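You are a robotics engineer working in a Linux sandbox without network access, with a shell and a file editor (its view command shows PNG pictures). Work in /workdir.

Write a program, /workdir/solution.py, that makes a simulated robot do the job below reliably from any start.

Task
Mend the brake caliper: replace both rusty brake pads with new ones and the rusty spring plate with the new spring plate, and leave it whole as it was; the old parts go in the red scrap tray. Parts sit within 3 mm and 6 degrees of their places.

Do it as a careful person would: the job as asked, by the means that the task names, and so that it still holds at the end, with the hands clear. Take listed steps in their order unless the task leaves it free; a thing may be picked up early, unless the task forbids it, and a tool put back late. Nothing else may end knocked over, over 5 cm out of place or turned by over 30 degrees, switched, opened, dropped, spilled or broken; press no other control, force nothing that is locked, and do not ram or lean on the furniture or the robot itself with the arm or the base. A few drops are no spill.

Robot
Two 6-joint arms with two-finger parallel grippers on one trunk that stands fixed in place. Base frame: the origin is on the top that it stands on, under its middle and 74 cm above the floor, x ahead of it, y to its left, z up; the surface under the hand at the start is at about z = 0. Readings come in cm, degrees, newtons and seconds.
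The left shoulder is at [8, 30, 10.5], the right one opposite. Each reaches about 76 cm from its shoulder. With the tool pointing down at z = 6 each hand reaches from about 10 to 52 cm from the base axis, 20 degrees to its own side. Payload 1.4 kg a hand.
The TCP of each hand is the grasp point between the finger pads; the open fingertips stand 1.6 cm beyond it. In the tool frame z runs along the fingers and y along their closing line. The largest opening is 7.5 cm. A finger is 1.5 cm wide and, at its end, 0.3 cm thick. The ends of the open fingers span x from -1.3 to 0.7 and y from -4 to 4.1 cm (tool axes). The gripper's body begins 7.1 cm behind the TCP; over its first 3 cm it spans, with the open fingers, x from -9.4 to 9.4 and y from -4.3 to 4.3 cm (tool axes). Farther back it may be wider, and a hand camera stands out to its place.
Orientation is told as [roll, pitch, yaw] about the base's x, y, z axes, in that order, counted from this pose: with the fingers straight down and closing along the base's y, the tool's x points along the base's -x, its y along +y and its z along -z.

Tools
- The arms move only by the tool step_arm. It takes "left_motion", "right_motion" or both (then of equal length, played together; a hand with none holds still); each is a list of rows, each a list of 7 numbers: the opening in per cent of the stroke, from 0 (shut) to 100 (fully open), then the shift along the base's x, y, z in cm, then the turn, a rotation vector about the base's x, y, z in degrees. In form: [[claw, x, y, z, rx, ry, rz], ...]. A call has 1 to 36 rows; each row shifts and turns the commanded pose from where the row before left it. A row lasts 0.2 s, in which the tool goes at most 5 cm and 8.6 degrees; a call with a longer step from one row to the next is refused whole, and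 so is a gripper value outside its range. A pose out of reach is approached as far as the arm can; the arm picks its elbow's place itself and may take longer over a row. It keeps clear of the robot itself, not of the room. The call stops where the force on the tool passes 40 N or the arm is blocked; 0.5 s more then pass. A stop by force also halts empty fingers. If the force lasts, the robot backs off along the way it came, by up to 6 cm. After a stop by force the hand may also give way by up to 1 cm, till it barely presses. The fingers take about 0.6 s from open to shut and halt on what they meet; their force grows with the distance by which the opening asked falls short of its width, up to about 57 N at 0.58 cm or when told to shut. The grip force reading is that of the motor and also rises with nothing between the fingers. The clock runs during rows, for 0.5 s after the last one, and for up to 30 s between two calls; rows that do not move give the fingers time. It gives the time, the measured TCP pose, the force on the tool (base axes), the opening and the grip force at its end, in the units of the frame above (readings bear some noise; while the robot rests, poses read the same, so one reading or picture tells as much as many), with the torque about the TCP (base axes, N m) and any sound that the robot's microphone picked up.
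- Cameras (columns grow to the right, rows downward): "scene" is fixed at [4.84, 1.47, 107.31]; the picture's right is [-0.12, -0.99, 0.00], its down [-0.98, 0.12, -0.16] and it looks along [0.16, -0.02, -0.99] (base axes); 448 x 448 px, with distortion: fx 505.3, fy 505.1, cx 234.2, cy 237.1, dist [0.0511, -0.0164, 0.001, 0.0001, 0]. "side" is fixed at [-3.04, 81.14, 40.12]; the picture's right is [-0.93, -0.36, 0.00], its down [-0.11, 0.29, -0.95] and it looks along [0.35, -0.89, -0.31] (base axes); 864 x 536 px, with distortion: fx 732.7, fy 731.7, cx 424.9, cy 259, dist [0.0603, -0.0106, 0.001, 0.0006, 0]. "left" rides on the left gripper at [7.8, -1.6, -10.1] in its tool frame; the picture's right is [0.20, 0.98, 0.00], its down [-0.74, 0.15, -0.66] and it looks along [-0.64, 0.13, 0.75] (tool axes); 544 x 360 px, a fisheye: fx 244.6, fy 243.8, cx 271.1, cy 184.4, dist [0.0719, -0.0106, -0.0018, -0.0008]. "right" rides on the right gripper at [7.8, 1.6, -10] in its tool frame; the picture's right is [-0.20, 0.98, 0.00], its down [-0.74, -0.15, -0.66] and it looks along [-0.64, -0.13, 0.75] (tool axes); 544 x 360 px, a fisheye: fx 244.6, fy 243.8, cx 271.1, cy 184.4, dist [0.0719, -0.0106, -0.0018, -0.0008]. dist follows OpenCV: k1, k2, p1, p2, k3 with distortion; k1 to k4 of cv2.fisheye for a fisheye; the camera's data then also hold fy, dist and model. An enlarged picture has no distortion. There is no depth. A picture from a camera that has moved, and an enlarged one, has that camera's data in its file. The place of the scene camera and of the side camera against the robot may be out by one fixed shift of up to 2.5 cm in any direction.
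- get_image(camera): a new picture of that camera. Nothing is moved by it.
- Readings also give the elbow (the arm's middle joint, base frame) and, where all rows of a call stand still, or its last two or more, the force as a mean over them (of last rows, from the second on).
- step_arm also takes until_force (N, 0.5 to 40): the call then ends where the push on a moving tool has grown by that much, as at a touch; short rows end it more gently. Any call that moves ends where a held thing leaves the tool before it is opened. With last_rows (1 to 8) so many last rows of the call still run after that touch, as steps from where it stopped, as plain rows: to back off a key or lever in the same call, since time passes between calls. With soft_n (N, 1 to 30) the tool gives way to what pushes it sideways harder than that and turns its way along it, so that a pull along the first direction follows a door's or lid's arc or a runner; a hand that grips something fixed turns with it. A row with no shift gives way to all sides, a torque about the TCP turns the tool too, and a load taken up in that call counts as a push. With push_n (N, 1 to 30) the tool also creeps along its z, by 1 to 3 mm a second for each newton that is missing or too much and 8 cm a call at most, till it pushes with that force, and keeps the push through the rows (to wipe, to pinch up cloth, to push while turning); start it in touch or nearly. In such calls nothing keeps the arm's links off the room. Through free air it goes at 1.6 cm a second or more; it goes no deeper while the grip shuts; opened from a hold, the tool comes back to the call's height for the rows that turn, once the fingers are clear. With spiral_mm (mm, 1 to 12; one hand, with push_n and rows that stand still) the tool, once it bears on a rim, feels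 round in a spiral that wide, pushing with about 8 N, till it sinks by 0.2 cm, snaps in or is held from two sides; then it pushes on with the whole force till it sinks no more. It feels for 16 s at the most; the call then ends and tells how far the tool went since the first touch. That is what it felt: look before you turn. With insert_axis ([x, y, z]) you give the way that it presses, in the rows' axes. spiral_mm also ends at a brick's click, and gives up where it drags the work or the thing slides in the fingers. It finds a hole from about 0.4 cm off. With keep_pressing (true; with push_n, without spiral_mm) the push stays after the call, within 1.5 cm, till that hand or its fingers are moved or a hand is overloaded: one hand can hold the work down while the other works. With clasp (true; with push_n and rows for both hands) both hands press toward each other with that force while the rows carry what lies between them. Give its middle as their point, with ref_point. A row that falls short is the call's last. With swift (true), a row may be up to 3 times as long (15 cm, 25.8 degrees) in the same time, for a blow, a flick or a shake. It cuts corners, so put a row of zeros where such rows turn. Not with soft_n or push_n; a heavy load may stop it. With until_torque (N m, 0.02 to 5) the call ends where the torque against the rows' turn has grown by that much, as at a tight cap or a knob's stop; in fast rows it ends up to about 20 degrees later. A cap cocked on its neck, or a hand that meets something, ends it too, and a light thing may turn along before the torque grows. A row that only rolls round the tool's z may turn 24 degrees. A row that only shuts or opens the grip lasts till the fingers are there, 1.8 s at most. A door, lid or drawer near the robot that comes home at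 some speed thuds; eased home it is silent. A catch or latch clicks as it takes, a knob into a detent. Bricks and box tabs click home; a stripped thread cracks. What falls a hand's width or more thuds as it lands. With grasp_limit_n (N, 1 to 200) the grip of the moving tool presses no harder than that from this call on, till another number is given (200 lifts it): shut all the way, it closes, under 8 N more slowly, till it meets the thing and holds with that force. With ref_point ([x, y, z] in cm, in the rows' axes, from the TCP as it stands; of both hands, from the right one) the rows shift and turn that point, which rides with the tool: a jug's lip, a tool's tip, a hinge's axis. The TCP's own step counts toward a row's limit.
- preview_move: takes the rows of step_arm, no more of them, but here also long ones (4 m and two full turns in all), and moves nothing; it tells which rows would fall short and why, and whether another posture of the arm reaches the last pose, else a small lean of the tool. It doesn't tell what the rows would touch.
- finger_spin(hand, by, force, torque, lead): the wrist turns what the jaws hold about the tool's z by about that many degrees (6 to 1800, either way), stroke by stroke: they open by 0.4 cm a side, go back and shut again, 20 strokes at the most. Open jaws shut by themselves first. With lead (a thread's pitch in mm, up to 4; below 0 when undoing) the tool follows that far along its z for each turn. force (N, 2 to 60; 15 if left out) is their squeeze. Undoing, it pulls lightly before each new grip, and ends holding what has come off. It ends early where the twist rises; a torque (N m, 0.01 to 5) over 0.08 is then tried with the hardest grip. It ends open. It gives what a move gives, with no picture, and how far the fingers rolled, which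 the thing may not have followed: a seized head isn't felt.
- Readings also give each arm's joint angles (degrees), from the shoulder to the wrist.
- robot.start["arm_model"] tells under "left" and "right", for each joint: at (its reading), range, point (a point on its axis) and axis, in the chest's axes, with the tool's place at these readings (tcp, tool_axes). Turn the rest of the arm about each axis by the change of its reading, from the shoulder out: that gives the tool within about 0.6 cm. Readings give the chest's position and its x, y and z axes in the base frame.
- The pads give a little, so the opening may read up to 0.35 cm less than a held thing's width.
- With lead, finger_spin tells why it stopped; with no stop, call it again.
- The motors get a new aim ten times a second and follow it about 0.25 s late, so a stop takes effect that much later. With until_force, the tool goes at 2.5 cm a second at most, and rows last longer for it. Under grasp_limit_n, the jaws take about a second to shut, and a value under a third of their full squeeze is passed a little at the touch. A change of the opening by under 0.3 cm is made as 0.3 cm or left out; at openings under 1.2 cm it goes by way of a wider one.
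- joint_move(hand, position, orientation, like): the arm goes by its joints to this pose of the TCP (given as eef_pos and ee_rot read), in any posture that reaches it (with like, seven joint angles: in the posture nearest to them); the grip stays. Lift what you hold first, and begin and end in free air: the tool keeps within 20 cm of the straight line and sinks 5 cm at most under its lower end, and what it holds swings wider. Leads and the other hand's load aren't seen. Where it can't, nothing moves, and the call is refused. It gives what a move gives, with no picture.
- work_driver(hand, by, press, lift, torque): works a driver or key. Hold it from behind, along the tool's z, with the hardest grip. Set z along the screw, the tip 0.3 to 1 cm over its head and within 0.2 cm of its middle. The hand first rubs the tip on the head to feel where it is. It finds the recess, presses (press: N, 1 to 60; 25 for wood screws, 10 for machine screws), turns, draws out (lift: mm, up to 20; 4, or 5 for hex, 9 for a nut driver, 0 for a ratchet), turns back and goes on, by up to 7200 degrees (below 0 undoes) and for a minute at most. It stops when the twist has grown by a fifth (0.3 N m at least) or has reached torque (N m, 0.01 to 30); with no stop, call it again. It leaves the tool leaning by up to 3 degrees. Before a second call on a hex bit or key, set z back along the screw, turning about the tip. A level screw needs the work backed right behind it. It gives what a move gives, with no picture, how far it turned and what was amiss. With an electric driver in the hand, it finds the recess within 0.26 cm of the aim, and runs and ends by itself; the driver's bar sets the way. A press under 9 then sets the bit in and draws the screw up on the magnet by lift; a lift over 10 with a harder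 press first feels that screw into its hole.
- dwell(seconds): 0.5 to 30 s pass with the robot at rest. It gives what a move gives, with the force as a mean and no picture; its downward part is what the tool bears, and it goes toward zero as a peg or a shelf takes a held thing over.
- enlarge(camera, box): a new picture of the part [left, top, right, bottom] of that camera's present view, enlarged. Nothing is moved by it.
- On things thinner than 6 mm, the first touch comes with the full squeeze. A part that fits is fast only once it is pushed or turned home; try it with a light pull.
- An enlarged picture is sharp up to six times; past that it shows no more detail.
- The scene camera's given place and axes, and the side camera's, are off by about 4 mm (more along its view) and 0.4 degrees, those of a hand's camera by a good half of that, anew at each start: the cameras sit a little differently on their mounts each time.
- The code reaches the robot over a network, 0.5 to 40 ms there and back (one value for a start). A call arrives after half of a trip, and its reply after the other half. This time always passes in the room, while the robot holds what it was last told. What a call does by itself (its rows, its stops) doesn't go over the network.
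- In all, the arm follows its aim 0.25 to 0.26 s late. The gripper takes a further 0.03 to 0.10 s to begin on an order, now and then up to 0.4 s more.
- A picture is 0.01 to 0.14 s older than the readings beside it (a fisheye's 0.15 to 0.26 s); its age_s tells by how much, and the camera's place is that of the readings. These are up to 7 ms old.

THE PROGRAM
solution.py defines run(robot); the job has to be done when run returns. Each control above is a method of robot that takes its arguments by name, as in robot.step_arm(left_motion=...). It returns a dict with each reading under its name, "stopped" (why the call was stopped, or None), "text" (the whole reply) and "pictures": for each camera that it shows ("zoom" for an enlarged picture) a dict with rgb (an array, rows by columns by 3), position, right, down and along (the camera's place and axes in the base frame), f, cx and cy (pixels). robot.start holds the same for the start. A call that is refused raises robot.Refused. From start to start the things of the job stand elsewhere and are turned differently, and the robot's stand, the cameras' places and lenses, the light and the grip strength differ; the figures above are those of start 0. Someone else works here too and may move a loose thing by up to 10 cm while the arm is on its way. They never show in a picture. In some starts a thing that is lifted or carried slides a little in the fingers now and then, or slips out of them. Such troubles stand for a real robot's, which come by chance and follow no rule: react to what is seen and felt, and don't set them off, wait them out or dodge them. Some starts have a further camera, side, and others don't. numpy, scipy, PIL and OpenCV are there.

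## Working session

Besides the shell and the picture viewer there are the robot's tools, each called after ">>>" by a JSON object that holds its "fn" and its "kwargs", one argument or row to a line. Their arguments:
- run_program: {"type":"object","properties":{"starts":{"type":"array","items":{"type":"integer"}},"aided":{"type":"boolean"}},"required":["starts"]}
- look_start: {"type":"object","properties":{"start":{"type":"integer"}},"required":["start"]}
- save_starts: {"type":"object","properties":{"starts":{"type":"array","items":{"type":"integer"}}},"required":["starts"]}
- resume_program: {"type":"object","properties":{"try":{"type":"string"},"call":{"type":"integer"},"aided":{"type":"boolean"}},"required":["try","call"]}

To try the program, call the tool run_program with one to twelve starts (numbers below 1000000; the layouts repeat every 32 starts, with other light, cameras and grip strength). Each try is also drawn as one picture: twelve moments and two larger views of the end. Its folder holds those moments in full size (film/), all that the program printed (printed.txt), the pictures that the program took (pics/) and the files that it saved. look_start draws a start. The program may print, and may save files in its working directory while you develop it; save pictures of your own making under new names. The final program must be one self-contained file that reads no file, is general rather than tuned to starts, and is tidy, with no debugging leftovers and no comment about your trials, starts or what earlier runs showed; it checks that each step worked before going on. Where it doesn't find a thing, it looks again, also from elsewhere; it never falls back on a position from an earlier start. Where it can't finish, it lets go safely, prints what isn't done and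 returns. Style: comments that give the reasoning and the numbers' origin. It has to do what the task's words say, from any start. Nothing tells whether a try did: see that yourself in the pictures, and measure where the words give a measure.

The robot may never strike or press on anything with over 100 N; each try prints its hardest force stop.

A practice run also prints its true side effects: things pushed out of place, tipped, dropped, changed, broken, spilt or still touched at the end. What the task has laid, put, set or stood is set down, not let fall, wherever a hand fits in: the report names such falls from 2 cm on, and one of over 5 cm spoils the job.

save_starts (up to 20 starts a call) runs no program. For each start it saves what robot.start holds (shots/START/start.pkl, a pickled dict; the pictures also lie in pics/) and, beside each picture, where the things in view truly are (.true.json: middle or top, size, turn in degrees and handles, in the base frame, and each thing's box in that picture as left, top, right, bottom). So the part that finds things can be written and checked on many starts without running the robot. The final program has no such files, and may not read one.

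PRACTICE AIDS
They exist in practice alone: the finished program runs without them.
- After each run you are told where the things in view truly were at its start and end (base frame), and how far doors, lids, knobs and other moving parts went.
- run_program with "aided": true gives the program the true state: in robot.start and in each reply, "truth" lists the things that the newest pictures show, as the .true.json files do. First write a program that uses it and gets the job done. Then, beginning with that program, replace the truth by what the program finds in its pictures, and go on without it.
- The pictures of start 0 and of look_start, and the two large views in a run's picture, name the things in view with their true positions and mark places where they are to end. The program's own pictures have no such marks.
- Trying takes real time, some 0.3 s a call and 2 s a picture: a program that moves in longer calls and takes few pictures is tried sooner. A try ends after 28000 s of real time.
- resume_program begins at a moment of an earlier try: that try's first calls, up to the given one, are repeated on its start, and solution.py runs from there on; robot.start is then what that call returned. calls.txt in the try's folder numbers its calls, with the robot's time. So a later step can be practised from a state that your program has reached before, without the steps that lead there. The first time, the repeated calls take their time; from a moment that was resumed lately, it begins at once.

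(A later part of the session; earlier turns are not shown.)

View /workdir/dev/scenes0.png

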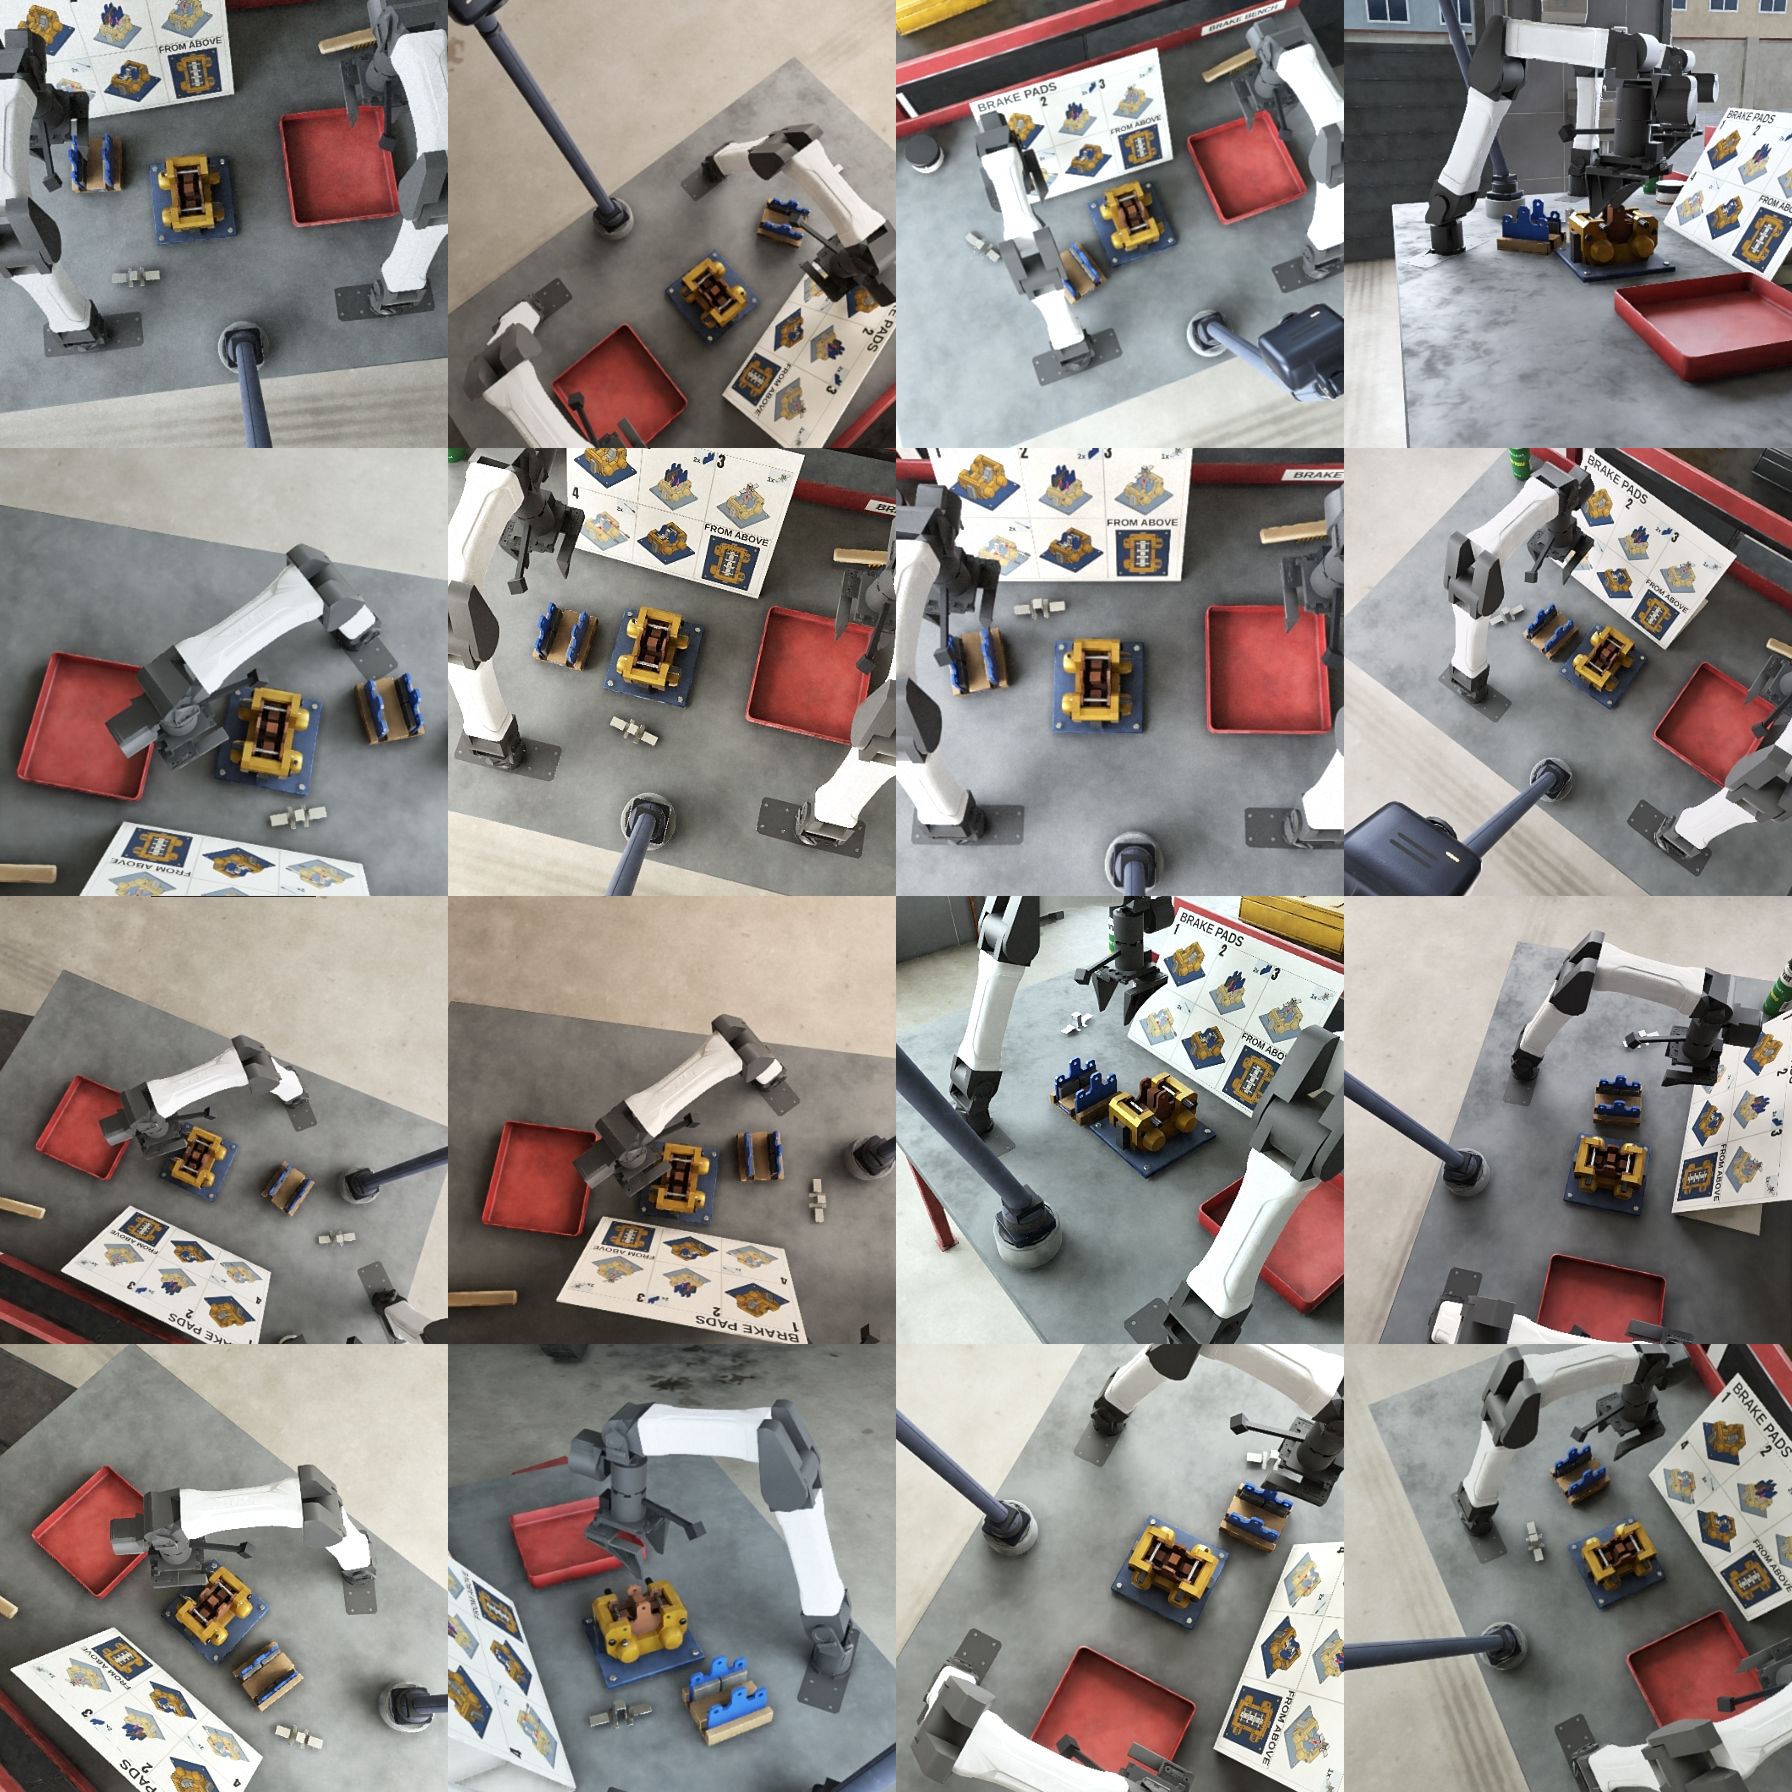

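```bash
cd /workdir; cat > solution.py <<'E'
import numpy as np
from PIL import Image
def run(robot):
    n=[0]
    def z(cam,box,name):
        r=robot.enlarge(camera=cam,box=box)
        p=r['pictures']['zoom']
        print(name,{k:(v if k!='rgb' else v.shape) for k,v in p.items()}, r['clock'] if 'clock' in r else None, list(r))
        Image.fromarray(p['rgb']).save(name+'.png')
    z('side',[280,230,480,400],'z_side_cal')
    z('side',[130,300,310,460],'z_side_holder')
    z('side',[420,380,510,470],'z_side_spring')
    z('scene',[140,140,250,250],'z_scene_cal')
    z('scene',[0,0,240,130],'z_scene_leaf')
    print(robot.start.get('truth'))
E
```

```text
(no output)
```

>>> {"fn": "run_program", "kwargs": {
  "starts": [0],
  "aided": true
}}

```text
start 0: the program ran to its end; ended at 1 s after 5 calls; force stops 0; side effects: none; picture: runs/003_start0/film.png
truly, at the start (base frame, cm): new blue brake pad middle [41.1, 23.5, 4.8], turned -94.0 degrees; new blue brake pad middle [41.5, 29.1, 4.8], turned 86.0 degrees; new spring plate middle [16.6, 20.4, 1.7], turned 178.0 degrees; pad pin middle [27.7, 6.1, 8.4], turned -90.0 degrees; pad pin middle [35.3, 6.1, 8.4], turned -90.0 degrees; rusty brake pad middle [31.5, 5.2, 7.2], turned -90.0 degrees; rusty brake pad middle [31.5, 8.8, 7.2], turned 90.0 degrees; rusty spring plate middle [31.5, 7.0, 8.9], turned -90.0 degrees; red scrap tray inside top [35.0, -24.5, 0.4], turned -90.0 degrees; pad holder middle [41.3, 26.3, 1.2], turned -94.0 degrees; red scrap tray middle [35.0, -24.5, 1.8], turned -90.0 degrees; leaflet middle [62.5, 17.0, 13.3], turned -86.0 degrees; caliper brush middle [62.9, -35.5, 1.9], turned -81.0 degrees; caliper cleaner aerosol middle [67.0, 62.0, 10.0],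 turned -82.0 degrees
truly, at the end (base frame, cm): new blue brake pad middle [41.1, 23.5, 4.8], turned -94.0 degrees; new blue brake pad middle [41.5, 29.1, 4.8], turned 86.0 degrees; new spring plate middle [16.6, 20.4, 1.7], turned 178.0 degrees; pad pin middle [27.7, 6.1, 8.4], turned -90.0 degrees; pad pin middle [35.3, 6.1, 8.4], turned -90.0 degrees; rusty brake pad middle [31.5, 5.2, 7.2], turned -90.0 degrees; rusty brake pad middle [31.5, 8.8, 7.2], turned 90.0 degrees; rusty spring plate middle [31.5, 7.0, 8.9], turned -90.0 degrees; red scrap tray inside top [35.0, -24.5, 0.4], turned -90.0 degrees; pad holder middle [41.3, 26.3, 1.2], turned -94.0 degrees; red scrap tray middle [35.0, -24.5, 1.8], turned -90.0 degrees; leaflet middle [62.5, 17.0, 13.3], turned -86.0 degrees; caliper brush middle [62.9, -35.5, 1.9], turned -81.0 degrees; caliper cleaner aerosol middle [67.0, 62.0, 10.0], turned -82.0 degrees
-0.1222, -0.9925,  0.    ]), 'down': array([-0.9794,  0.1206, -0.1623]), 'along': array([ 0.161 , -0.0198, -0.9867]), 'f': 2060.1, 'cx': 383.3, 'cy': 395.3, 'age_s': 0.105, 'rgb': (448, 448, 3)} None ['stopped', 'text', '4.08 times; it has an f, cx and cy of its own', 'truth', 'pictures']
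z_scene_leaf {'position': array([  4.84,   1.47, 107.31]), 'right': array([-0.1222, -0.9925,  0.    ]), 'down': array([-0.9794,  0.1206, -0.1623]), 'along': array([ 0.161 , -0.0198, -0.9867]), 'f': 953.7, 'cx': 436.9, 'cy': 444.9, 'age_s': 0.092, 'rgb': (448, 448, 3)} None ['stopped', 'text', '1.89 times; it has an f, cx and cy of its own', 'truth', 'pictures']
[{'name': 'new blue brake pad', 'centre': [41.1, 23.5, 4.8], 'size': [1.5, 10.0, 8.8], 'yaw': -94.0, 'tilt': 0, 'foot_top_z': [0.4, 9.2]}, {'name': 'new blue brake pad', 'centre': [41.5, 29.1, 4.8], 'size': [1.5, 10.0, 8.8], 'yaw': 86.0, 'tilt': 0, 'foot_top_z': [0.4, 9.2]}, {'name': 'new spring plate', 'centre': [16.6, 20.4, 1.7], 'size': [3.9, 9.8, 3.4], 'yaw': 178.0, 'tilt': 0, 'foot_top_z': [0.0, 3.4]}, {'name': 'pad pin', 'centre': [27.7, 6.1, 8.4], 'size': [1.3, 1.3, 10.7], 'yaw': -90.0, 'tilt': 90, 'foot_top_z': [7.8, 9.1]}, {'name': 'pad pin', 'centre': [35.3, 6.1, 8.4], 'size': [1.3, 1.3, 10.7], 'yaw': -90.0, 'tilt': 90, 'foot_top_z': [7.8, 9.1]}, {'name': 'rusty brake pad', 'centre': [31.5, 5.2, 7.2], 'size': [1.5, 10.0, 8.8], 'yaw': -90.0, 'tilt': 0, 'foot_top_z': [2.8, 11.6]}, {'name': 'rusty brake pad', 'centre': [31.5, 8.8, 7.2], 'size': [1.5, 10.0, 8.8], 'yaw': 90.0, 'tilt': 0, 'foot_top_z': [2.8, 11.6]}, {'name': 'rusty spring plate', 'centre': [31.5, 7.0, 8.9], 'size': [3.9, 9.8, 3.4], 'yaw': -90.0, 'tilt': 0, 'foot_top_z': [7.2, 10.6]}, {'name': 'red scrap tray inside', 'top': [35.0, -24.5, 0.4], 'size': [20.4, 22.4], 'yaw': -90.0}, {'name': 'pad holder', 'centre': [41.3, 26.3, 1.2], 'size': [10.0, 11.2, 2.4], 'yaw': -94.0, 'tilt': 0, 'foot_top_z': [0.0, 2.4]}, {'name': 'red scrap tray', 'centre': [35.0, -24.5, 1.8], 'size': [22.0, 24.0, 3.5], 'yaw': -90.0, 'tilt': 0, 'foot_top_z': [0.0, 3.5]}, {'name':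 'leaflet', 'centre': [62.5, 17.0, 13.3], 'size': [42.0, 19.3, 26.5], 'yaw': -86.0, 'tilt': 0, 'foot_top_z': [0.0, 26.5]}, {'name': 'caliper brush', 'centre': [62.9, -35.5, 1.9], 'size': [23.0, 2.8, 3.8], 'yaw': -81.0, 'tilt': 0, 'foot_top_z': [0.0, 3.8]}, {'name': 'caliper cleaner aerosol', 'centre': [67.0, 62.0, 10.0], 'size': [5.8, 5.8, 20.0], 'yaw': -82.0, 'tilt': 0, 'foot_top_z': [0.0, 20.0]}]
```

```bash
cd /workdir; ls -R runs/003_start0 | head -40; cat runs/003_start0/calls.txt; head -c 600 runs/003_start0/printed.txt
```

```text
runs/003_start0:
calls.txt
film
film.png
pics
printed.txt
solution.py
z_scene_cal.png
z_scene_leaf.png
z_side_cal.png
z_side_holder.png
z_side_spring.png

runs/003_start0/film:
00_0s.png
01_0s.png
02_0s.png
03_0s.png
04_0s.png
05_0s.png
06_1s.png
07_1s.png
08_1s.png
09_1s.png
10_1s.png
11_1s.png

runs/003_start0/pics:
000_left.json
000_left.png
000_right.json
000_right.png
000_scene.json
000_scene.png
000_side.json
000_side.png
001_zoom.json
001_zoom.png
002_zoom.json
002_zoom.png
1 0.0 s enlarge
2 0.3 s enlarge
3 0.5 s enlarge
4 0.8 s enlarge
5 0.9 s enlarge
z_side_cal {'position': array([-3.04, 81.14, 40.12]), 'right': array([-0.9318, -0.363 ,  0.    ]), 'down': array([-0.1113,  0.2856, -0.9519]), 'along': array([ 0.3455, -0.8869, -0.3065]), 'f': 2319.8, 'cx': 573.7, 'cy': 91.9, 'age_s': 0.1, 'rgb': (538, 864, 3)} None ['stopped', 'text', '3.17 times; it has an f, cx and cy of its own', 'truth', 'pictures']
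z_side_holder {'position': array([-3.04, 81.14, 40.12]), 'right': array([-0.9318, -0.363 ,  0.    ]), 'down': array([-0.1113,  0.2856, -0.9519]), 'along': array([ 0.3455, -0.8869, -0.3065]), 'f': 2471.3, 'cx': 1117.5, 'cy': -136.8, 'age_s': 0.
```

```bash
cd /workdir; cat > dev/mont.py <<'E'
import sys
from PIL import Image
# usage: mont.py out cols scale files...
out,cols,scale=sys.argv[1],int(sys.argv[2]),float(sys.argv[3])
ims=[Image.open(f).convert('RGB') for f in sys.argv[4:]]
ims=[i.resize((int(i.width*scale),int(i.height*scale)),Image.LANCZOS) for i in ims]
w=max(i.width for i in ims);h=max(i.height for i in ims)
rows=(len(ims)+cols-1)//cols
W=Image.new('RGB',(w*cols,h*rows))
for j,i in enumerate(ims): W.paste(i,((j%cols)*w,(j//cols)*h))
W.save(out)
E
R=runs/003_start0; python3 dev/mont.py dev/m.png 2 1 $R/z_side_cal.png $R/z_side_holder.png $R/z_side_spring.png $R/z_scene_cal.png
```

```text
(no output)
```

View /workdir/dev/m.png

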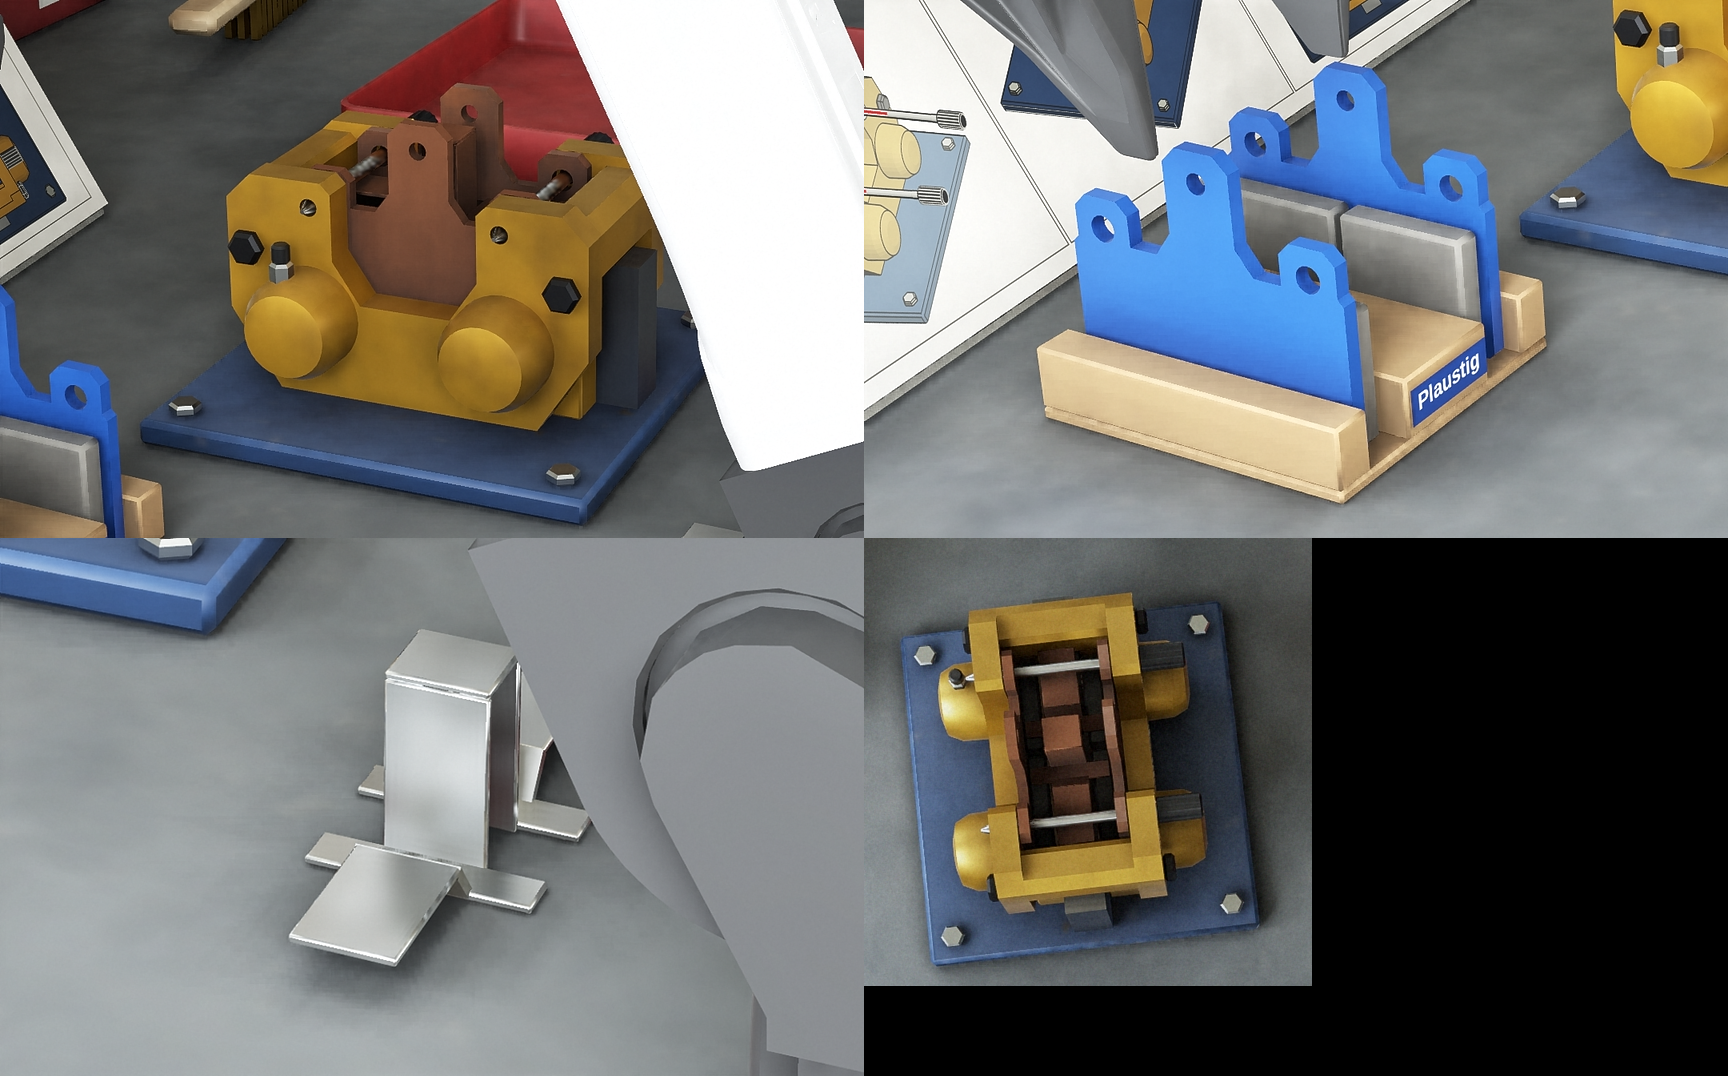

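```bash
cd /workdir; cat > solution.py <<'E'
import numpy as np, time
from PIL import Image
def run(robot):
    def z(cam,box,name):
        r=robot.enlarge(camera=cam,box=box)
        p=r['pictures']['zoom']
        Image.fromarray(p['rgb']).save(name+'.png')
    z('scene',[190,0,265,75],'l2')
    z('scene',[255,10,330,85],'l3')
    z('scene',[115,45,190,120],'l4')
    z('scene',[180,60,255,135],'l5')
    z('scene',[245,70,320,145],'l6')
    z('scene',[125,0,200,75],'l1')
    t=time.time()
    r=robot.step_arm(left_motion=[[100,0,0,3,0,0,0]]*4)
    print(r['text'], list(r), list(r['pictures']), time.time()-t)
    t=time.time()
    r=robot.step_arm(left_motion=[[100,0,0,0,0,0,0]]*4)
    print(r['text'], list(r), list(r['pictures']), time.time()-t, type(r['pictures']), type(r['pictures']['left']))
    t=time.time()
    r=robot.get_image(camera='left')
    print(r['text'], list(r), list(r['pictures']), time.time()-t)
    t=time.time()
    r=robot.preview_move(left_motion=[[100,30,0,0,0,0,0],[100,0,0,0,0,-60,0]])
    print(r['text'], list(r), time.time()-t)
    r=robot.dwell(seconds=0.5)
    print(r['text'], list(r), time.time()-t)
    print([a for a in dir(robot) if not a.startswith('_')])
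E
```

```text
(no output)
```

>>> {"fn": "run_program", "kwargs": {
  "starts": [5]
}}

```text
start 5: the program crashed; ended at 3 s after 8 calls; force stops 0; side effects: none; picture: runs/004_start5/film.png
truly, at the start (base frame, cm): new blue brake pad middle [30.9, 22.7, 4.8], turned -92.0 degrees; new blue brake pad middle [31.0, 28.3, 4.8], turned 88.0 degrees; new spring plate middle [15.8, 7.2, 1.7], turned -12.0 degrees; pad pin middle [27.7, 6.1, 8.4], turned -90.0 degrees; pad pin middle [35.3, 6.1, 8.4], turned -90.0 degrees; rusty brake pad middle [31.5, 5.2, 7.2], turned -90.0 degrees; rusty brake pad middle [31.5, 8.8, 7.2], turned 90.0 degrees; rusty spring plate middle [31.5, 7.0, 8.9], turned -90.0 degrees; red scrap tray inside top [35.0, -24.5, 0.4], turned -90.0 degrees; red scrap tray middle [35.0, -24.5, 1.8], turned -90.0 degrees; pad holder middle [31.0, 25.5, 1.2], turned -92.0 degrees; caliper brush middle [62.9, -35.5, 1.9], turned -81.0 degrees; leaflet middle [59.7, 9.5, 13.3], turned -93.0 degrees; caliper cleaner aerosol middle [67.0, 62.0, 10.0], turned -82.0 degrees
truly, at the end (base frame, cm): new blue brake pad middle [30.9, 22.7, 4.8], turned -92.0 degrees; new blue brake pad middle [31.0, 28.3, 4.8], turned 88.0 degrees; new spring plate middle [15.8, 7.2, 1.7], turned -12.0 degrees; pad pin middle [27.7, 6.1, 8.4], turned -90.0 degrees; pad pin middle [35.3, 6.1, 8.4], turned -90.0 degrees; rusty brake pad middle [31.5, 5.2, 7.2], turned -90.0 degrees; rusty brake pad middle [31.5, 8.8, 7.2], turned 90.0 degrees; rusty spring plate middle [31.5, 7.0, 8.9], turned -90.0 degrees; red scrap tray inside top [35.0, -24.5, 0.4], turned -90.0 degrees; red scrap tray middle [35.0, -24.5, 1.8], turned -90.0 degrees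; pad holder middle [31.0, 25.5, 1.2], turned -92.0 degrees; caliper brush middle [62.9, -35.5, 1.9], turned -81.0 degrees; leaflet middle [59.7, 9.5, 13.3], turned -93.0 degrees; caliper cleaner aerosol middle [67.0, 62.0, 10.0], turned -82.0 degrees
clock: 1.6
left_eef_pos: [40.1, 29.69, 15.48]
left_ee_rot: [-0.4, -1.2, 0.5]
left_ft_force: [-7.5, 0.0, -3.4]
left_moment: [0.03, -0.06, -0.03]
left_finger_gap: 7.51
left_gripper_force: 0.0
left_joint angles: [0.2, 25.4, 0.0, 66.3, 87.1, 89.6, 0.7]
left_elbow: [19.31, 29.9, 34.31]
left hand out of reach, approached as far as the arm can: row 1 (row 1: joint 4 at its end (1 is at the shoulder); short by 0.5 cm and 0.0 degrees)
right_eef_pos: [39.96, -29.61, 13.08]
right_ee_rot: [0.6, -0.5, -0.5]
right_ft_force: [0.8, 0.9, 0.1]
right_moment: [-0.02, 0.01, 0.0]
right_finger_gap: 7.51
right_gripper_force: 0.1
right_joint angles: [0.3, 24.8, 0.0, 72.9, 81.9, 89.5, 0.7]
right_elbow: [19.11, -29.9, 34.5]
left joints allow a turn about the tool's z of: [120.0, -120.0]
chest position: [0.0, -0.01, 10.49]
chest axes: [[1.0, 0.0, 0.0], [0.0, 1.0, 0.0], [0.0, 0.0, 1.0]] ['stopped', 'text', 'clock', 'left_eef_pos', 'left_ee_rot', 'left_ft_force', 'left_moment', 'left_finger_gap', 'left_gripper_force', 'left_joint angles', 'left_elbow', 'left hand out of reach, approached as far as the arm can', 'right_eef_pos', 'right_ee_rot', 'right_ft_force', 'right_moment', 'right_finger_gap', 'right_gripper_force', 'right_joint angles', 'right_elbow', "left joints allow a turn about the tool's z of", 'chest position', 'chest axes', 'pictures'] [] 0.613732099533081
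Traceback (most recent call last):
  File "solution.py", line 19, in run
    print(r['text'], list(r), list(r['pictures']), time.time()-t, type(r['pictures']), type(r['pictures']['left']))
                                                                                            ~~~~~~~~~~~~~^^^^^^^^
KeyError: 'left'
```

```bash
cd /workdir; R=runs/004_start5; python3 dev/mont.py dev/m.png 3 1.1 $R/l1.png $R/l2.png $R/l3.png $R/l4.png $R/l5.png $R/l6.png
```

```text
(no output)
```

View /workdir/dev/m.png

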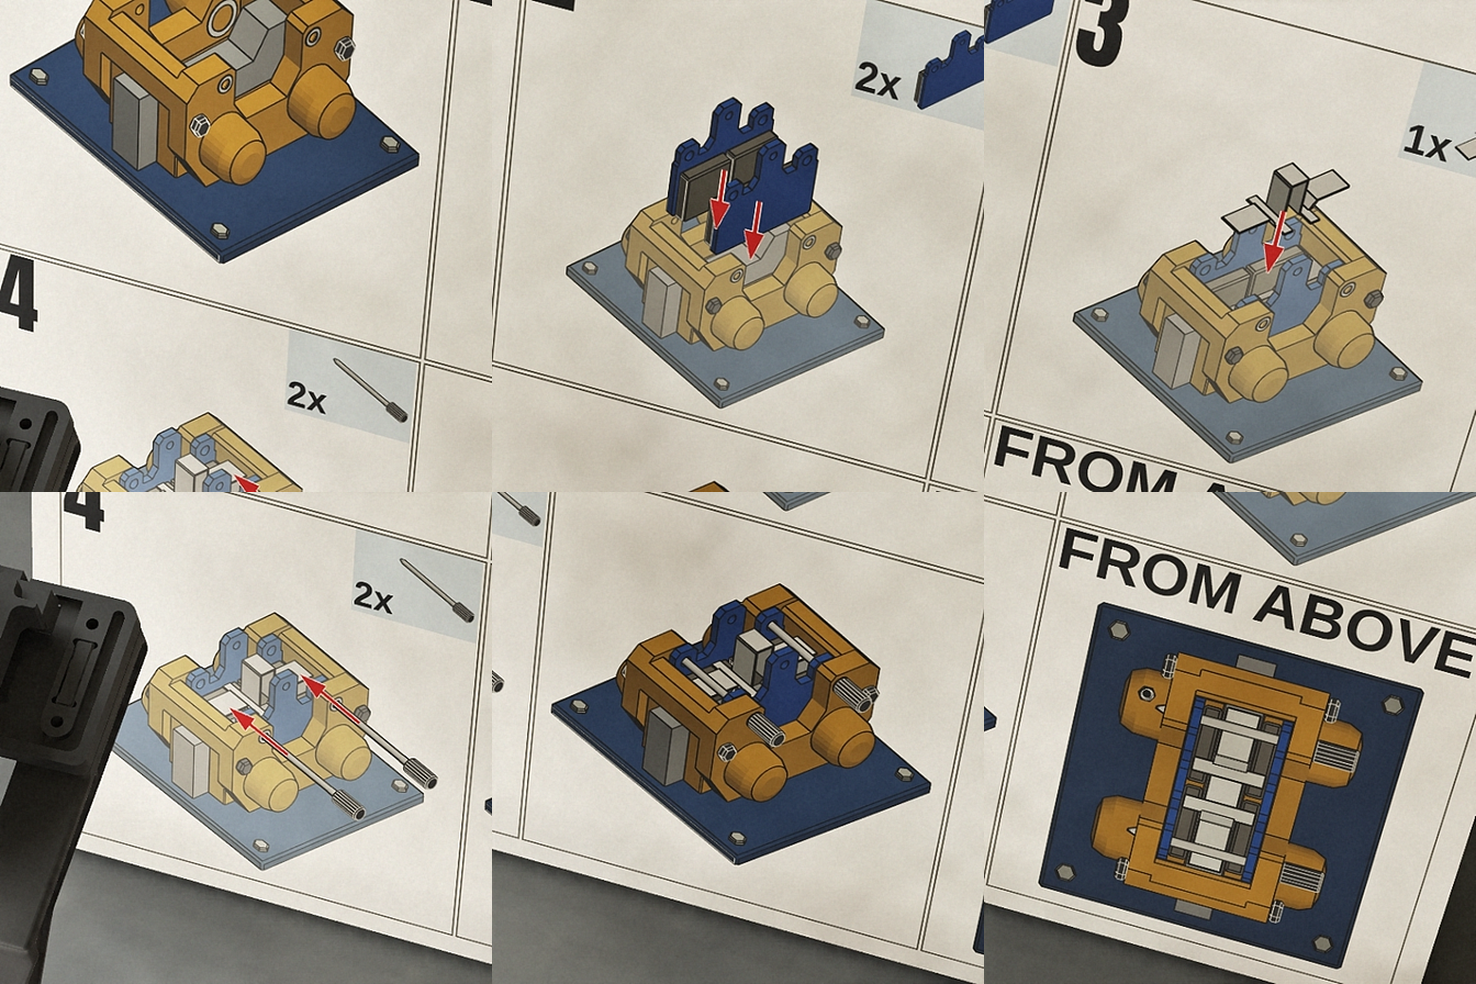

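```bash
cd /workdir; cat > dev/kin.py <<'E'
import numpy as np, pickle
from scipy.spatial.transform import Rotation as Rot
DOWN=np.diag([-1.,1.,-1.])
def rot(v): return Rot.from_rotvec(np.radians(v)).as_matrix()
def rvec(R): return np.degrees(Rot.from_matrix(R).as_rotvec())
def pose(R=None,p=(0,0,0)):
    T=np.eye(4); T[:3,3]=p
    if R is not None: T[:3,:3]=R
    return T
def inv(T): return pose(T[:3,:3].T,-T[:3,:3].T@T[:3,3])
def read_pose(r,h): return pose(Rot.from_euler('xyz',r[h+'_ee_rot'],degrees=True).as_matrix()@DOWN,r[h+'_eef_pos'])
def axrot(a,t):
    K=np.array([[0,-a[2],a[1]],[a[2],0,-a[0]],[-a[1],a[0],0]])
    return np.eye(3)+np.sin(t)*K+(1-np.cos(t))*K@K
class Chain:
    def __init__(s,start,h):
        m=start['arm_model'][h]; k=[0,1,3,4,5,6]
        c=np.array(start['chest position'])
        s.at=np.array(m['at'])[k]; s.rng=np.array(m['range'])[k]
        s.pt=np.array(m['point'])[k]+c; s.ax=np.array(m['axis'])[k]; s.ax/=np.linalg.norm(s.ax,axis=1)[:,None]
        u,_,v=np.linalg.svd(np.array(m['tool_axes']).T)
        s.M=pose(u@v,np.array(m['tcp'])+c)
    def fk(s,q,full=False):
        T=np.eye(4); P=[];A=[]
        for i in range(6):
            P.append(T[:3,:3]@s.pt[i]+T[:3,3]); A.append(T[:3,:3]@s.ax[i])
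            R=axrot(s.ax[i],np.radians(q[i]-s.at[i]))
            T=T@pose(R,s.pt[i]-R@s.pt[i])
        T=T@s.M
        return (T,np.array(P),np.array(A)) if full else T
    def ik(s,T,q=None):
        if q is None:
            q=s.at.copy(); d=T[:3,3]-s.pt[0]; d0=s.M[:3,3]-s.pt[0]
            q[0]+=np.degrees(np.arctan2(d[1],d[0])-np.arctan2(d0[1],d0[0]))*s.ax[0][2]
        q=np.array(q,float)
        for it in range(40):
            F,P,A=s.fk(q,True)
            e=np.r_[T[:3,3]-F[:3,3],20*np.radians(rvec(T[:3,:3]@F[:3,:3].T))]
            if np.linalg.norm(e)<0.01: break
            J=np.vstack([np.cross(A,F[:3,3]-P).T,20*A.T])
            d=np.degrees(np.linalg.solve(J.T@J+1.0*np.eye(6),J.T@e))
            q+=d*min(1,25/np.abs(d).max())
        m=np.minimum(q-s.rng[:,0],s.rng[:,1]-q).min()
        return q,(m if np.linalg.norm(e)<0.05 else -99)
def tool(p,yaw,pitch=0,roll=0):
    "pitch>0: fingers lean the way the camera looks"
    return pose(rot([0,0,yaw])@rot([0,-pitch,0])@rot([roll,0,0])@DOWN,p)
if __name__=='__main__':
    s=pickle.load(open('/workdir/shots/0/start.pkl','rb'))
    C=Chain(s,'right')
    print(np.round(C.fk(C.at),3),np.round(read_pose(s,'right'),3))
    print('min outward tilt for margin 3 deg; rows z, cols radius')
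    rs=[10,15,20,25,30,35,40,45,50,55,60,65]
    print('   ',' '.join(f'{r:7d}' for r in rs))
    for z in [2,5,9,12,15,18,21,24,28,32]:
        o=[]
        for r in rs:
            ok=[t for t in range(-45,95,5) if C.ik(tool([6+r,-30,z],0,t))[1]>3]
            o.append(f'{ok[0]:3d}:{ok[-1]:3d}' if ok else '   -   ')
        print(f'{z:3d}',' '.join(o))
E
python3 dev/kin.py
```

```text
[[-1.000e+00  1.000e-02  7.000e-03  3.993e+01]
 [ 1.000e-02  1.000e+00  1.000e-02 -2.967e+01]
 [-7.000e-03  1.000e-02 -1.000e+00  1.308e+01]
 [ 0.000e+00  0.000e+00  0.000e+00  1.000e+00]] [[-1.000e+00  1.000e-02  7.000e-03  3.995e+01]
 [ 1.000e-02  1.000e+00  1.000e-02 -2.969e+01]
 [-7.000e-03  1.000e-02 -1.000e+00  1.308e+01]
 [ 0.000e+00  0.000e+00  0.000e+00  1.000e+00]]
min outward tilt for margin 3 deg; rows z, cols radius
         10      15      20      25      30      35      40      45      50      55      60      65
  2 -45: 35 -45: 45 -40: 50 -30: 55 -25: 65 -15: 75 -10: 80   0: 80  10: 85  20: 90  35: 90  45: 90
  5 -45: 40 -40: 50 -35: 60 -25: 60 -20: 65 -10: 80  -5: 85   5: 85  15: 90  25: 90  35: 90  45: 90
  9 -30: 45 -25: 55 -20: 65 -15: 70 -10: 75  -5: 85   0: 90  10: 90  15: 90  30: 90  40: 90  50: 90
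 12  -5: 50 -15: 60 -10: 70 -10: 80  -5: 80   0: 90   5: 90  10: 90  20: 90  30: 90  40: 90  50: 90
 15  10: 55   0: 65  -5: 75   0: 85   0: 85   5: 90  10: 90  15: 90  25: 90  35: 90  45: 90  55: 90
 18  25: 60  10: 70   5: 80   5: 90  10: 90  10: 90  15: 90  20: 90  30: 90  40: 90  50: 90  60: 90
 21  35: 65  20: 75  15: 85  15: 90  15: 90  15: 90  20: 90  25: 90  35: 90  45: 90  50: 90  60: 90
 24  40: 70  30: 80  25: 90  20: 90  20: 90  20: 90  25: 90  30: 90  40: 90  45: 90  55: 90  65: 90
 28  50: 80  40: 85  35: 90  30: 90  30: 90  30: 90  35: 90  40: 90  45: 90  55: 90  60: 90  70: 90
 32  55: 90  50: 90  40: 90  40: 90  35: 90  40: 90  40: 90  45: 90  55: 90  60: 90  70: 90  80: 90
```

```bash
cd /workdir; cat > dev/x_base.py <<'E'
import pickle, time
from PIL import Image
class Hand:
    def __init__(s,robot,h):
        s.robot=robot; s.h=h; s.r=robot.start; s.T=read_pose(s.r,h); s.cmd=s.T.copy(); s.claw=100
        s.chain=Chain(robot.start,h) if 'arm_model' in robot.start else None
    def rows(s,rows,**k):
        s.r=s.robot.step_arm(**{s.h+'_motion':[[float(x) for x in r] for r in rows]},**k); s.T=read_pose(s.r,s.h)
        for r in rows: s.cmd=pose(rot(r[4:])@s.cmd[:3,:3],s.cmd[:3,3]+r[1:4])
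        if s.r['stopped']: print('STOP',s.r['stopped'])
        for l in s.r['text'].split('\n'):
            if 'reach' in l or 'sound' in l: print(l)
    def go(s,*Ts,v=2.5,w=6,**k):
        rows=[]; A=s.cmd
        for T in Ts:
            d=T[:3,3]-A[:3,3]; a=rvec(T[:3,:3]@A[:3,:3].T)
            n=max(1,int(np.ceil(max(np.linalg.norm(d)/v,np.linalg.norm(a)/w))))
            rows+=[[s.claw,*(d/n),*(a/n)]]*n; A=T
        for i in range(0,len(rows),36): s.rows(rows[i:i+36],**k)
    def show(s,t=''):
        print(t,'t',s.r['clock'],'p',s.T[:3,3],'e',np.round(s.T[:3,3]-s.cmd[:3,3],2),np.round(rvec(s.T[:3,:3]@s.cmd[:3,:3].T),1),'F',s.r[s.h+'_ft_force'],'gap',s.r[s.h+'_finger_gap'])
def save(p,name,**extra):
    Image.fromarray(p['rgb']).save(name+'.png'); pickle.dump({**p,**extra},open(name+'.pkl','wb'))
E
cat > dev/mk.sh <<'E'
#!/bin/bash
# mk.sh files... : concatenates into solution.py
cd /workdir; (for f in "$@"; do sed "/^if __name__/,\$d" dev/$f; done) > solution.py; python3 -m py_compile solution.py
E
chmod +x dev/mk.sh
cat > dev/x1.py <<'E'
def run(robot):
    L=Hand(robot,'left'); R=Hand(robot,'right')
    L.go(tool([36,28,20],0,25)); L.show('up')
    for i in range(2): L.rows([[100,0,0,0,0,0,0]]*2); L.show('zero')
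    for ax in range(3):
        for sg in (1,1,1,1,-1,-1,-1,-1):
            r=[100,0,0,0,0,0,0]; r[1+ax]=0.2*sg
            L.rows([r]); L.show(f'ax{ax}{sg:+d}')
    k=0
    for h,T in [(L,tool([32,14,21],-40,25)),(L,tool([33,7,19],0,25)),(L,tool([33,4,19],-90,10,-20)),(L,tool([33,4,19],-60,15,0)),(L,tool([36,28,20],0,25)),
                (R,tool([36,-28,20],0,25)),(R,tool([31.5,-5,17],90,25)),(R,tool([31.5,2,20],60,25)),(R,tool([31.5,-10,10],90,30))]:
        print(np.round(h.chain.ik(T)[1],1))
        h.go(T); h.show('view'); 
        t=time.time()
        p=robot.get_image(camera=h.h)['pictures'][h.h]; save(p,f'v{k}',T=h.T); print(time.time()-t)
        k+=1
        if k in (2,7):
            for j,box in enumerate([[136,0,408,180],[200,20,336,110]]):
                t=time.time()
                p=robot.enlarge(camera=h.h,box=box)['pictures']['zoom']; save(p,f'v{k}z{j}',T=h.T); print(time.time()-t,{a:b for a,b in p.items() if a!='rgb'})
E
dev/mk.sh kin.py x_base.py x1.py
```

```text
(no output)
```

>>> {"fn": "run_program", "kwargs": {
  "starts": [5]
}}

```text
start 5: the program ran to its end; ended at 43 s after 49 calls; force stops 0; side effects: none; picture: runs/005_start5/film.png
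truly, at the start (base frame, cm): new blue brake pad middle [30.9, 22.7, 4.8], turned -92.0 degrees; new blue brake pad middle [31.0, 28.3, 4.8], turned 88.0 degrees; new spring plate middle [15.8, 7.2, 1.7], turned -12.0 degrees; pad pin middle [27.7, 6.1, 8.4], turned -90.0 degrees; pad pin middle [35.3, 6.1, 8.4], turned -90.0 degrees; rusty brake pad middle [31.5, 5.2, 7.2], turned -90.0 degrees; rusty brake pad middle [31.5, 8.8, 7.2], turned 90.0 degrees; rusty spring plate middle [31.5, 7.0, 8.9], turned -90.0 degrees; red scrap tray inside top [35.0, -24.5, 0.4], turned -90.0 degrees; red scrap tray middle [35.0, -24.5, 1.8], turned -90.0 degrees; pad holder middle [31.0, 25.5, 1.2], turned -92.0 degrees; caliper brush middle [62.9, -35.5, 1.9], turned -81.0 degrees; leaflet middle [59.7, 9.5, 13.3], turned -93.0 degrees; caliper cleaner aerosol middle [67.0, 62.0, 10.0], turned -82.0 degrees
truly, at the end (base frame, cm): new blue brake pad middle [30.9, 22.7, 4.8], turned -92.0 degrees; new blue brake pad middle [31.0, 28.3, 4.8], turned 88.0 degrees; new spring plate middle [15.8, 7.2, 1.7], turned -12.0 degrees; pad pin middle [27.7, 6.1, 8.4], turned -90.0 degrees; pad pin middle [35.3, 6.1, 8.4], turned -90.0 degrees; rusty brake pad middle [31.5, 5.2, 7.2], turned -90.0 degrees; rusty brake pad middle [31.5, 8.8, 7.2], turned 90.0 degrees; rusty spring plate middle [31.5, 7.0, 8.9], turned -90.0 degrees; red scrap tray inside top [35.0, -24.5, 0.4], turned -90.0 degrees; red scrap tray middle [35.0, -24.5, 1.8], turned -90.0 degrees; pad holder middle [31.0, 25.5, 1.2], turned -92.0 degrees; leaflet middle [59.7, 9.5, 13.3], turned -93.0 degrees; pad paste tub middle [66.0, 49.0, 2.8], turned -102.0 degrees; caliper brush middle [62.9, -35.5, 1.9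], turned -81.0 degrees
, -0.7, 3.6] gap 7.51
ax2-1 t 20.6 p [35.81 27.96 20.15] e [-0.19 -0.04 -0.05] [-0.2  0.5 -0.4] F [4.4, 0.1, 3.7] gap 7.51
ax2-1 t 21.4 p [35.76 27.96 19.87] e [-0.24 -0.04 -0.13] [-0.1  0.7 -0.3] F [5.2, -1.0, 4.4] gap 7.51
18.4
view t 23.3 p [32.11 14.01 21.09] e [0.11 0.01 0.09] [-0.2 -0.4  1. ] F [-3.6, 2.9, -5.6] gap 7.51
0.8156580924987793
15.6
view t 25.4 p [32.92  6.77 19.1 ] e [-0.08 -0.23  0.1 ] [-0.4  0.  -1.8] F [-3.0, 5.3, -4.5] gap 7.51
0.6426503658294678
0.6898343563079834 {'position': array([21.52,  5.48, 24.82]), 'right': array([-0.1684,  0.9815, -0.0915]), 'down': array([0.3945, 0.1521, 0.9063]), 'along': array([ 0.9033,  0.1165, -0.4128]), 'f': 368.5, 'cx': 269.6, 'cy': 460.4, 'age_s': 0.208}
0.6982545852661133 {'position': array([21.51,  5.47, 24.8 ]), 'right': array([-0.1736,  0.9807, -0.0902]), 'down': array([0.3941, 0.1531, 0.9063]), 'along': array([ 0.9026,  0.1217, -0.413 ]), 'f': 836.5, 'cx': 284.8, 'cy': 733.1, 'age_s': 0.187}
-99
left hand out of reach, approached as far as the arm can: row 11 (row 11: joint 4 at its end (1 is at the shoulder); short by 0.2 cm and 3.0 degrees)
view t 28.6 p [33.18  5.1  18.82] e [ 0.18  1.1  -0.18] [  1.  -11.2  37.3] F [-4.3, 2.6, -2.6] gap 7.51
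0.7055695056915283
6.8
view t 30.6 p [32.53  5.23 18.58] e [-0.47  1.23 -0.42] [ -4.6 -10.8  33.7] F [5.0, -4.6, 4.0] gap 7.51
0.660855770111084
20.9
view t 33.5 p [35.68 29.04 19.79] e [-0.32  1.04 -0.21] [ 1.7 -9.8 35.5] F [4.1, -1.0, 2.9] gap 7.51
0.7729794979095459
20.9
view t 35.2 p [ 35.64 -27.79  19.81] e [-0.36  0.21 -0.19] [0.5 1.3 0.7] F [3.9, -0.8, 4.2] gap 7.51
0.6864991188049316
18.3
view t 38.9 p [31.74 -5.07 16.98] e [ 0.24 -0.07 -0.02] [-0.2 -0.5 -1.1] F [-2.4, -2.2, -1.6] gap 7.51
0.7517399787902832
0.7120261192321777 {'position': array([ 29.89, -16.29,  22.74]), 'right': array([-0.9779,  0.1943,  0.0784]), 'down': array([0.1503, 0.3907, 0.9081]), 'along': array([ 0.1458,  0.8998, -0.4112]), 'f': 368.5, 'cx': 269.6, 'cy': 460.4, 'age_s': 0.213}
0.7403171062469482 {'position': array([ 29.91, -16.26,  22.74]), 'right': array([-0.9783,  0.1919,  0.0788]), 'down': array([0.1497, 0.3901, 0.9085]), 'along': array([ 0.1436,  0.9005, -0.4104]), 'f': 836.5, 'cx': 284.8, 'cy': 733.1, 'age_s': 0.203}
17.2
view t 41.0 p [31.64  2.1  20.2 ] e [0.14 0.1  0.2 ] [ 1.1 -0.6  2.2] F [-4.0, -5.9, -5.5] gap 7.51
0.6664633750915527
35.8
view t 43.1 p [ 31.58 -10.19   9.9 ] e [ 0.08 -0.19 -0.1 ] [-1.3  0.8 -2. ] F [5.0, 2.5, 2.7] gap 7.51
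0.6436557769775391
```

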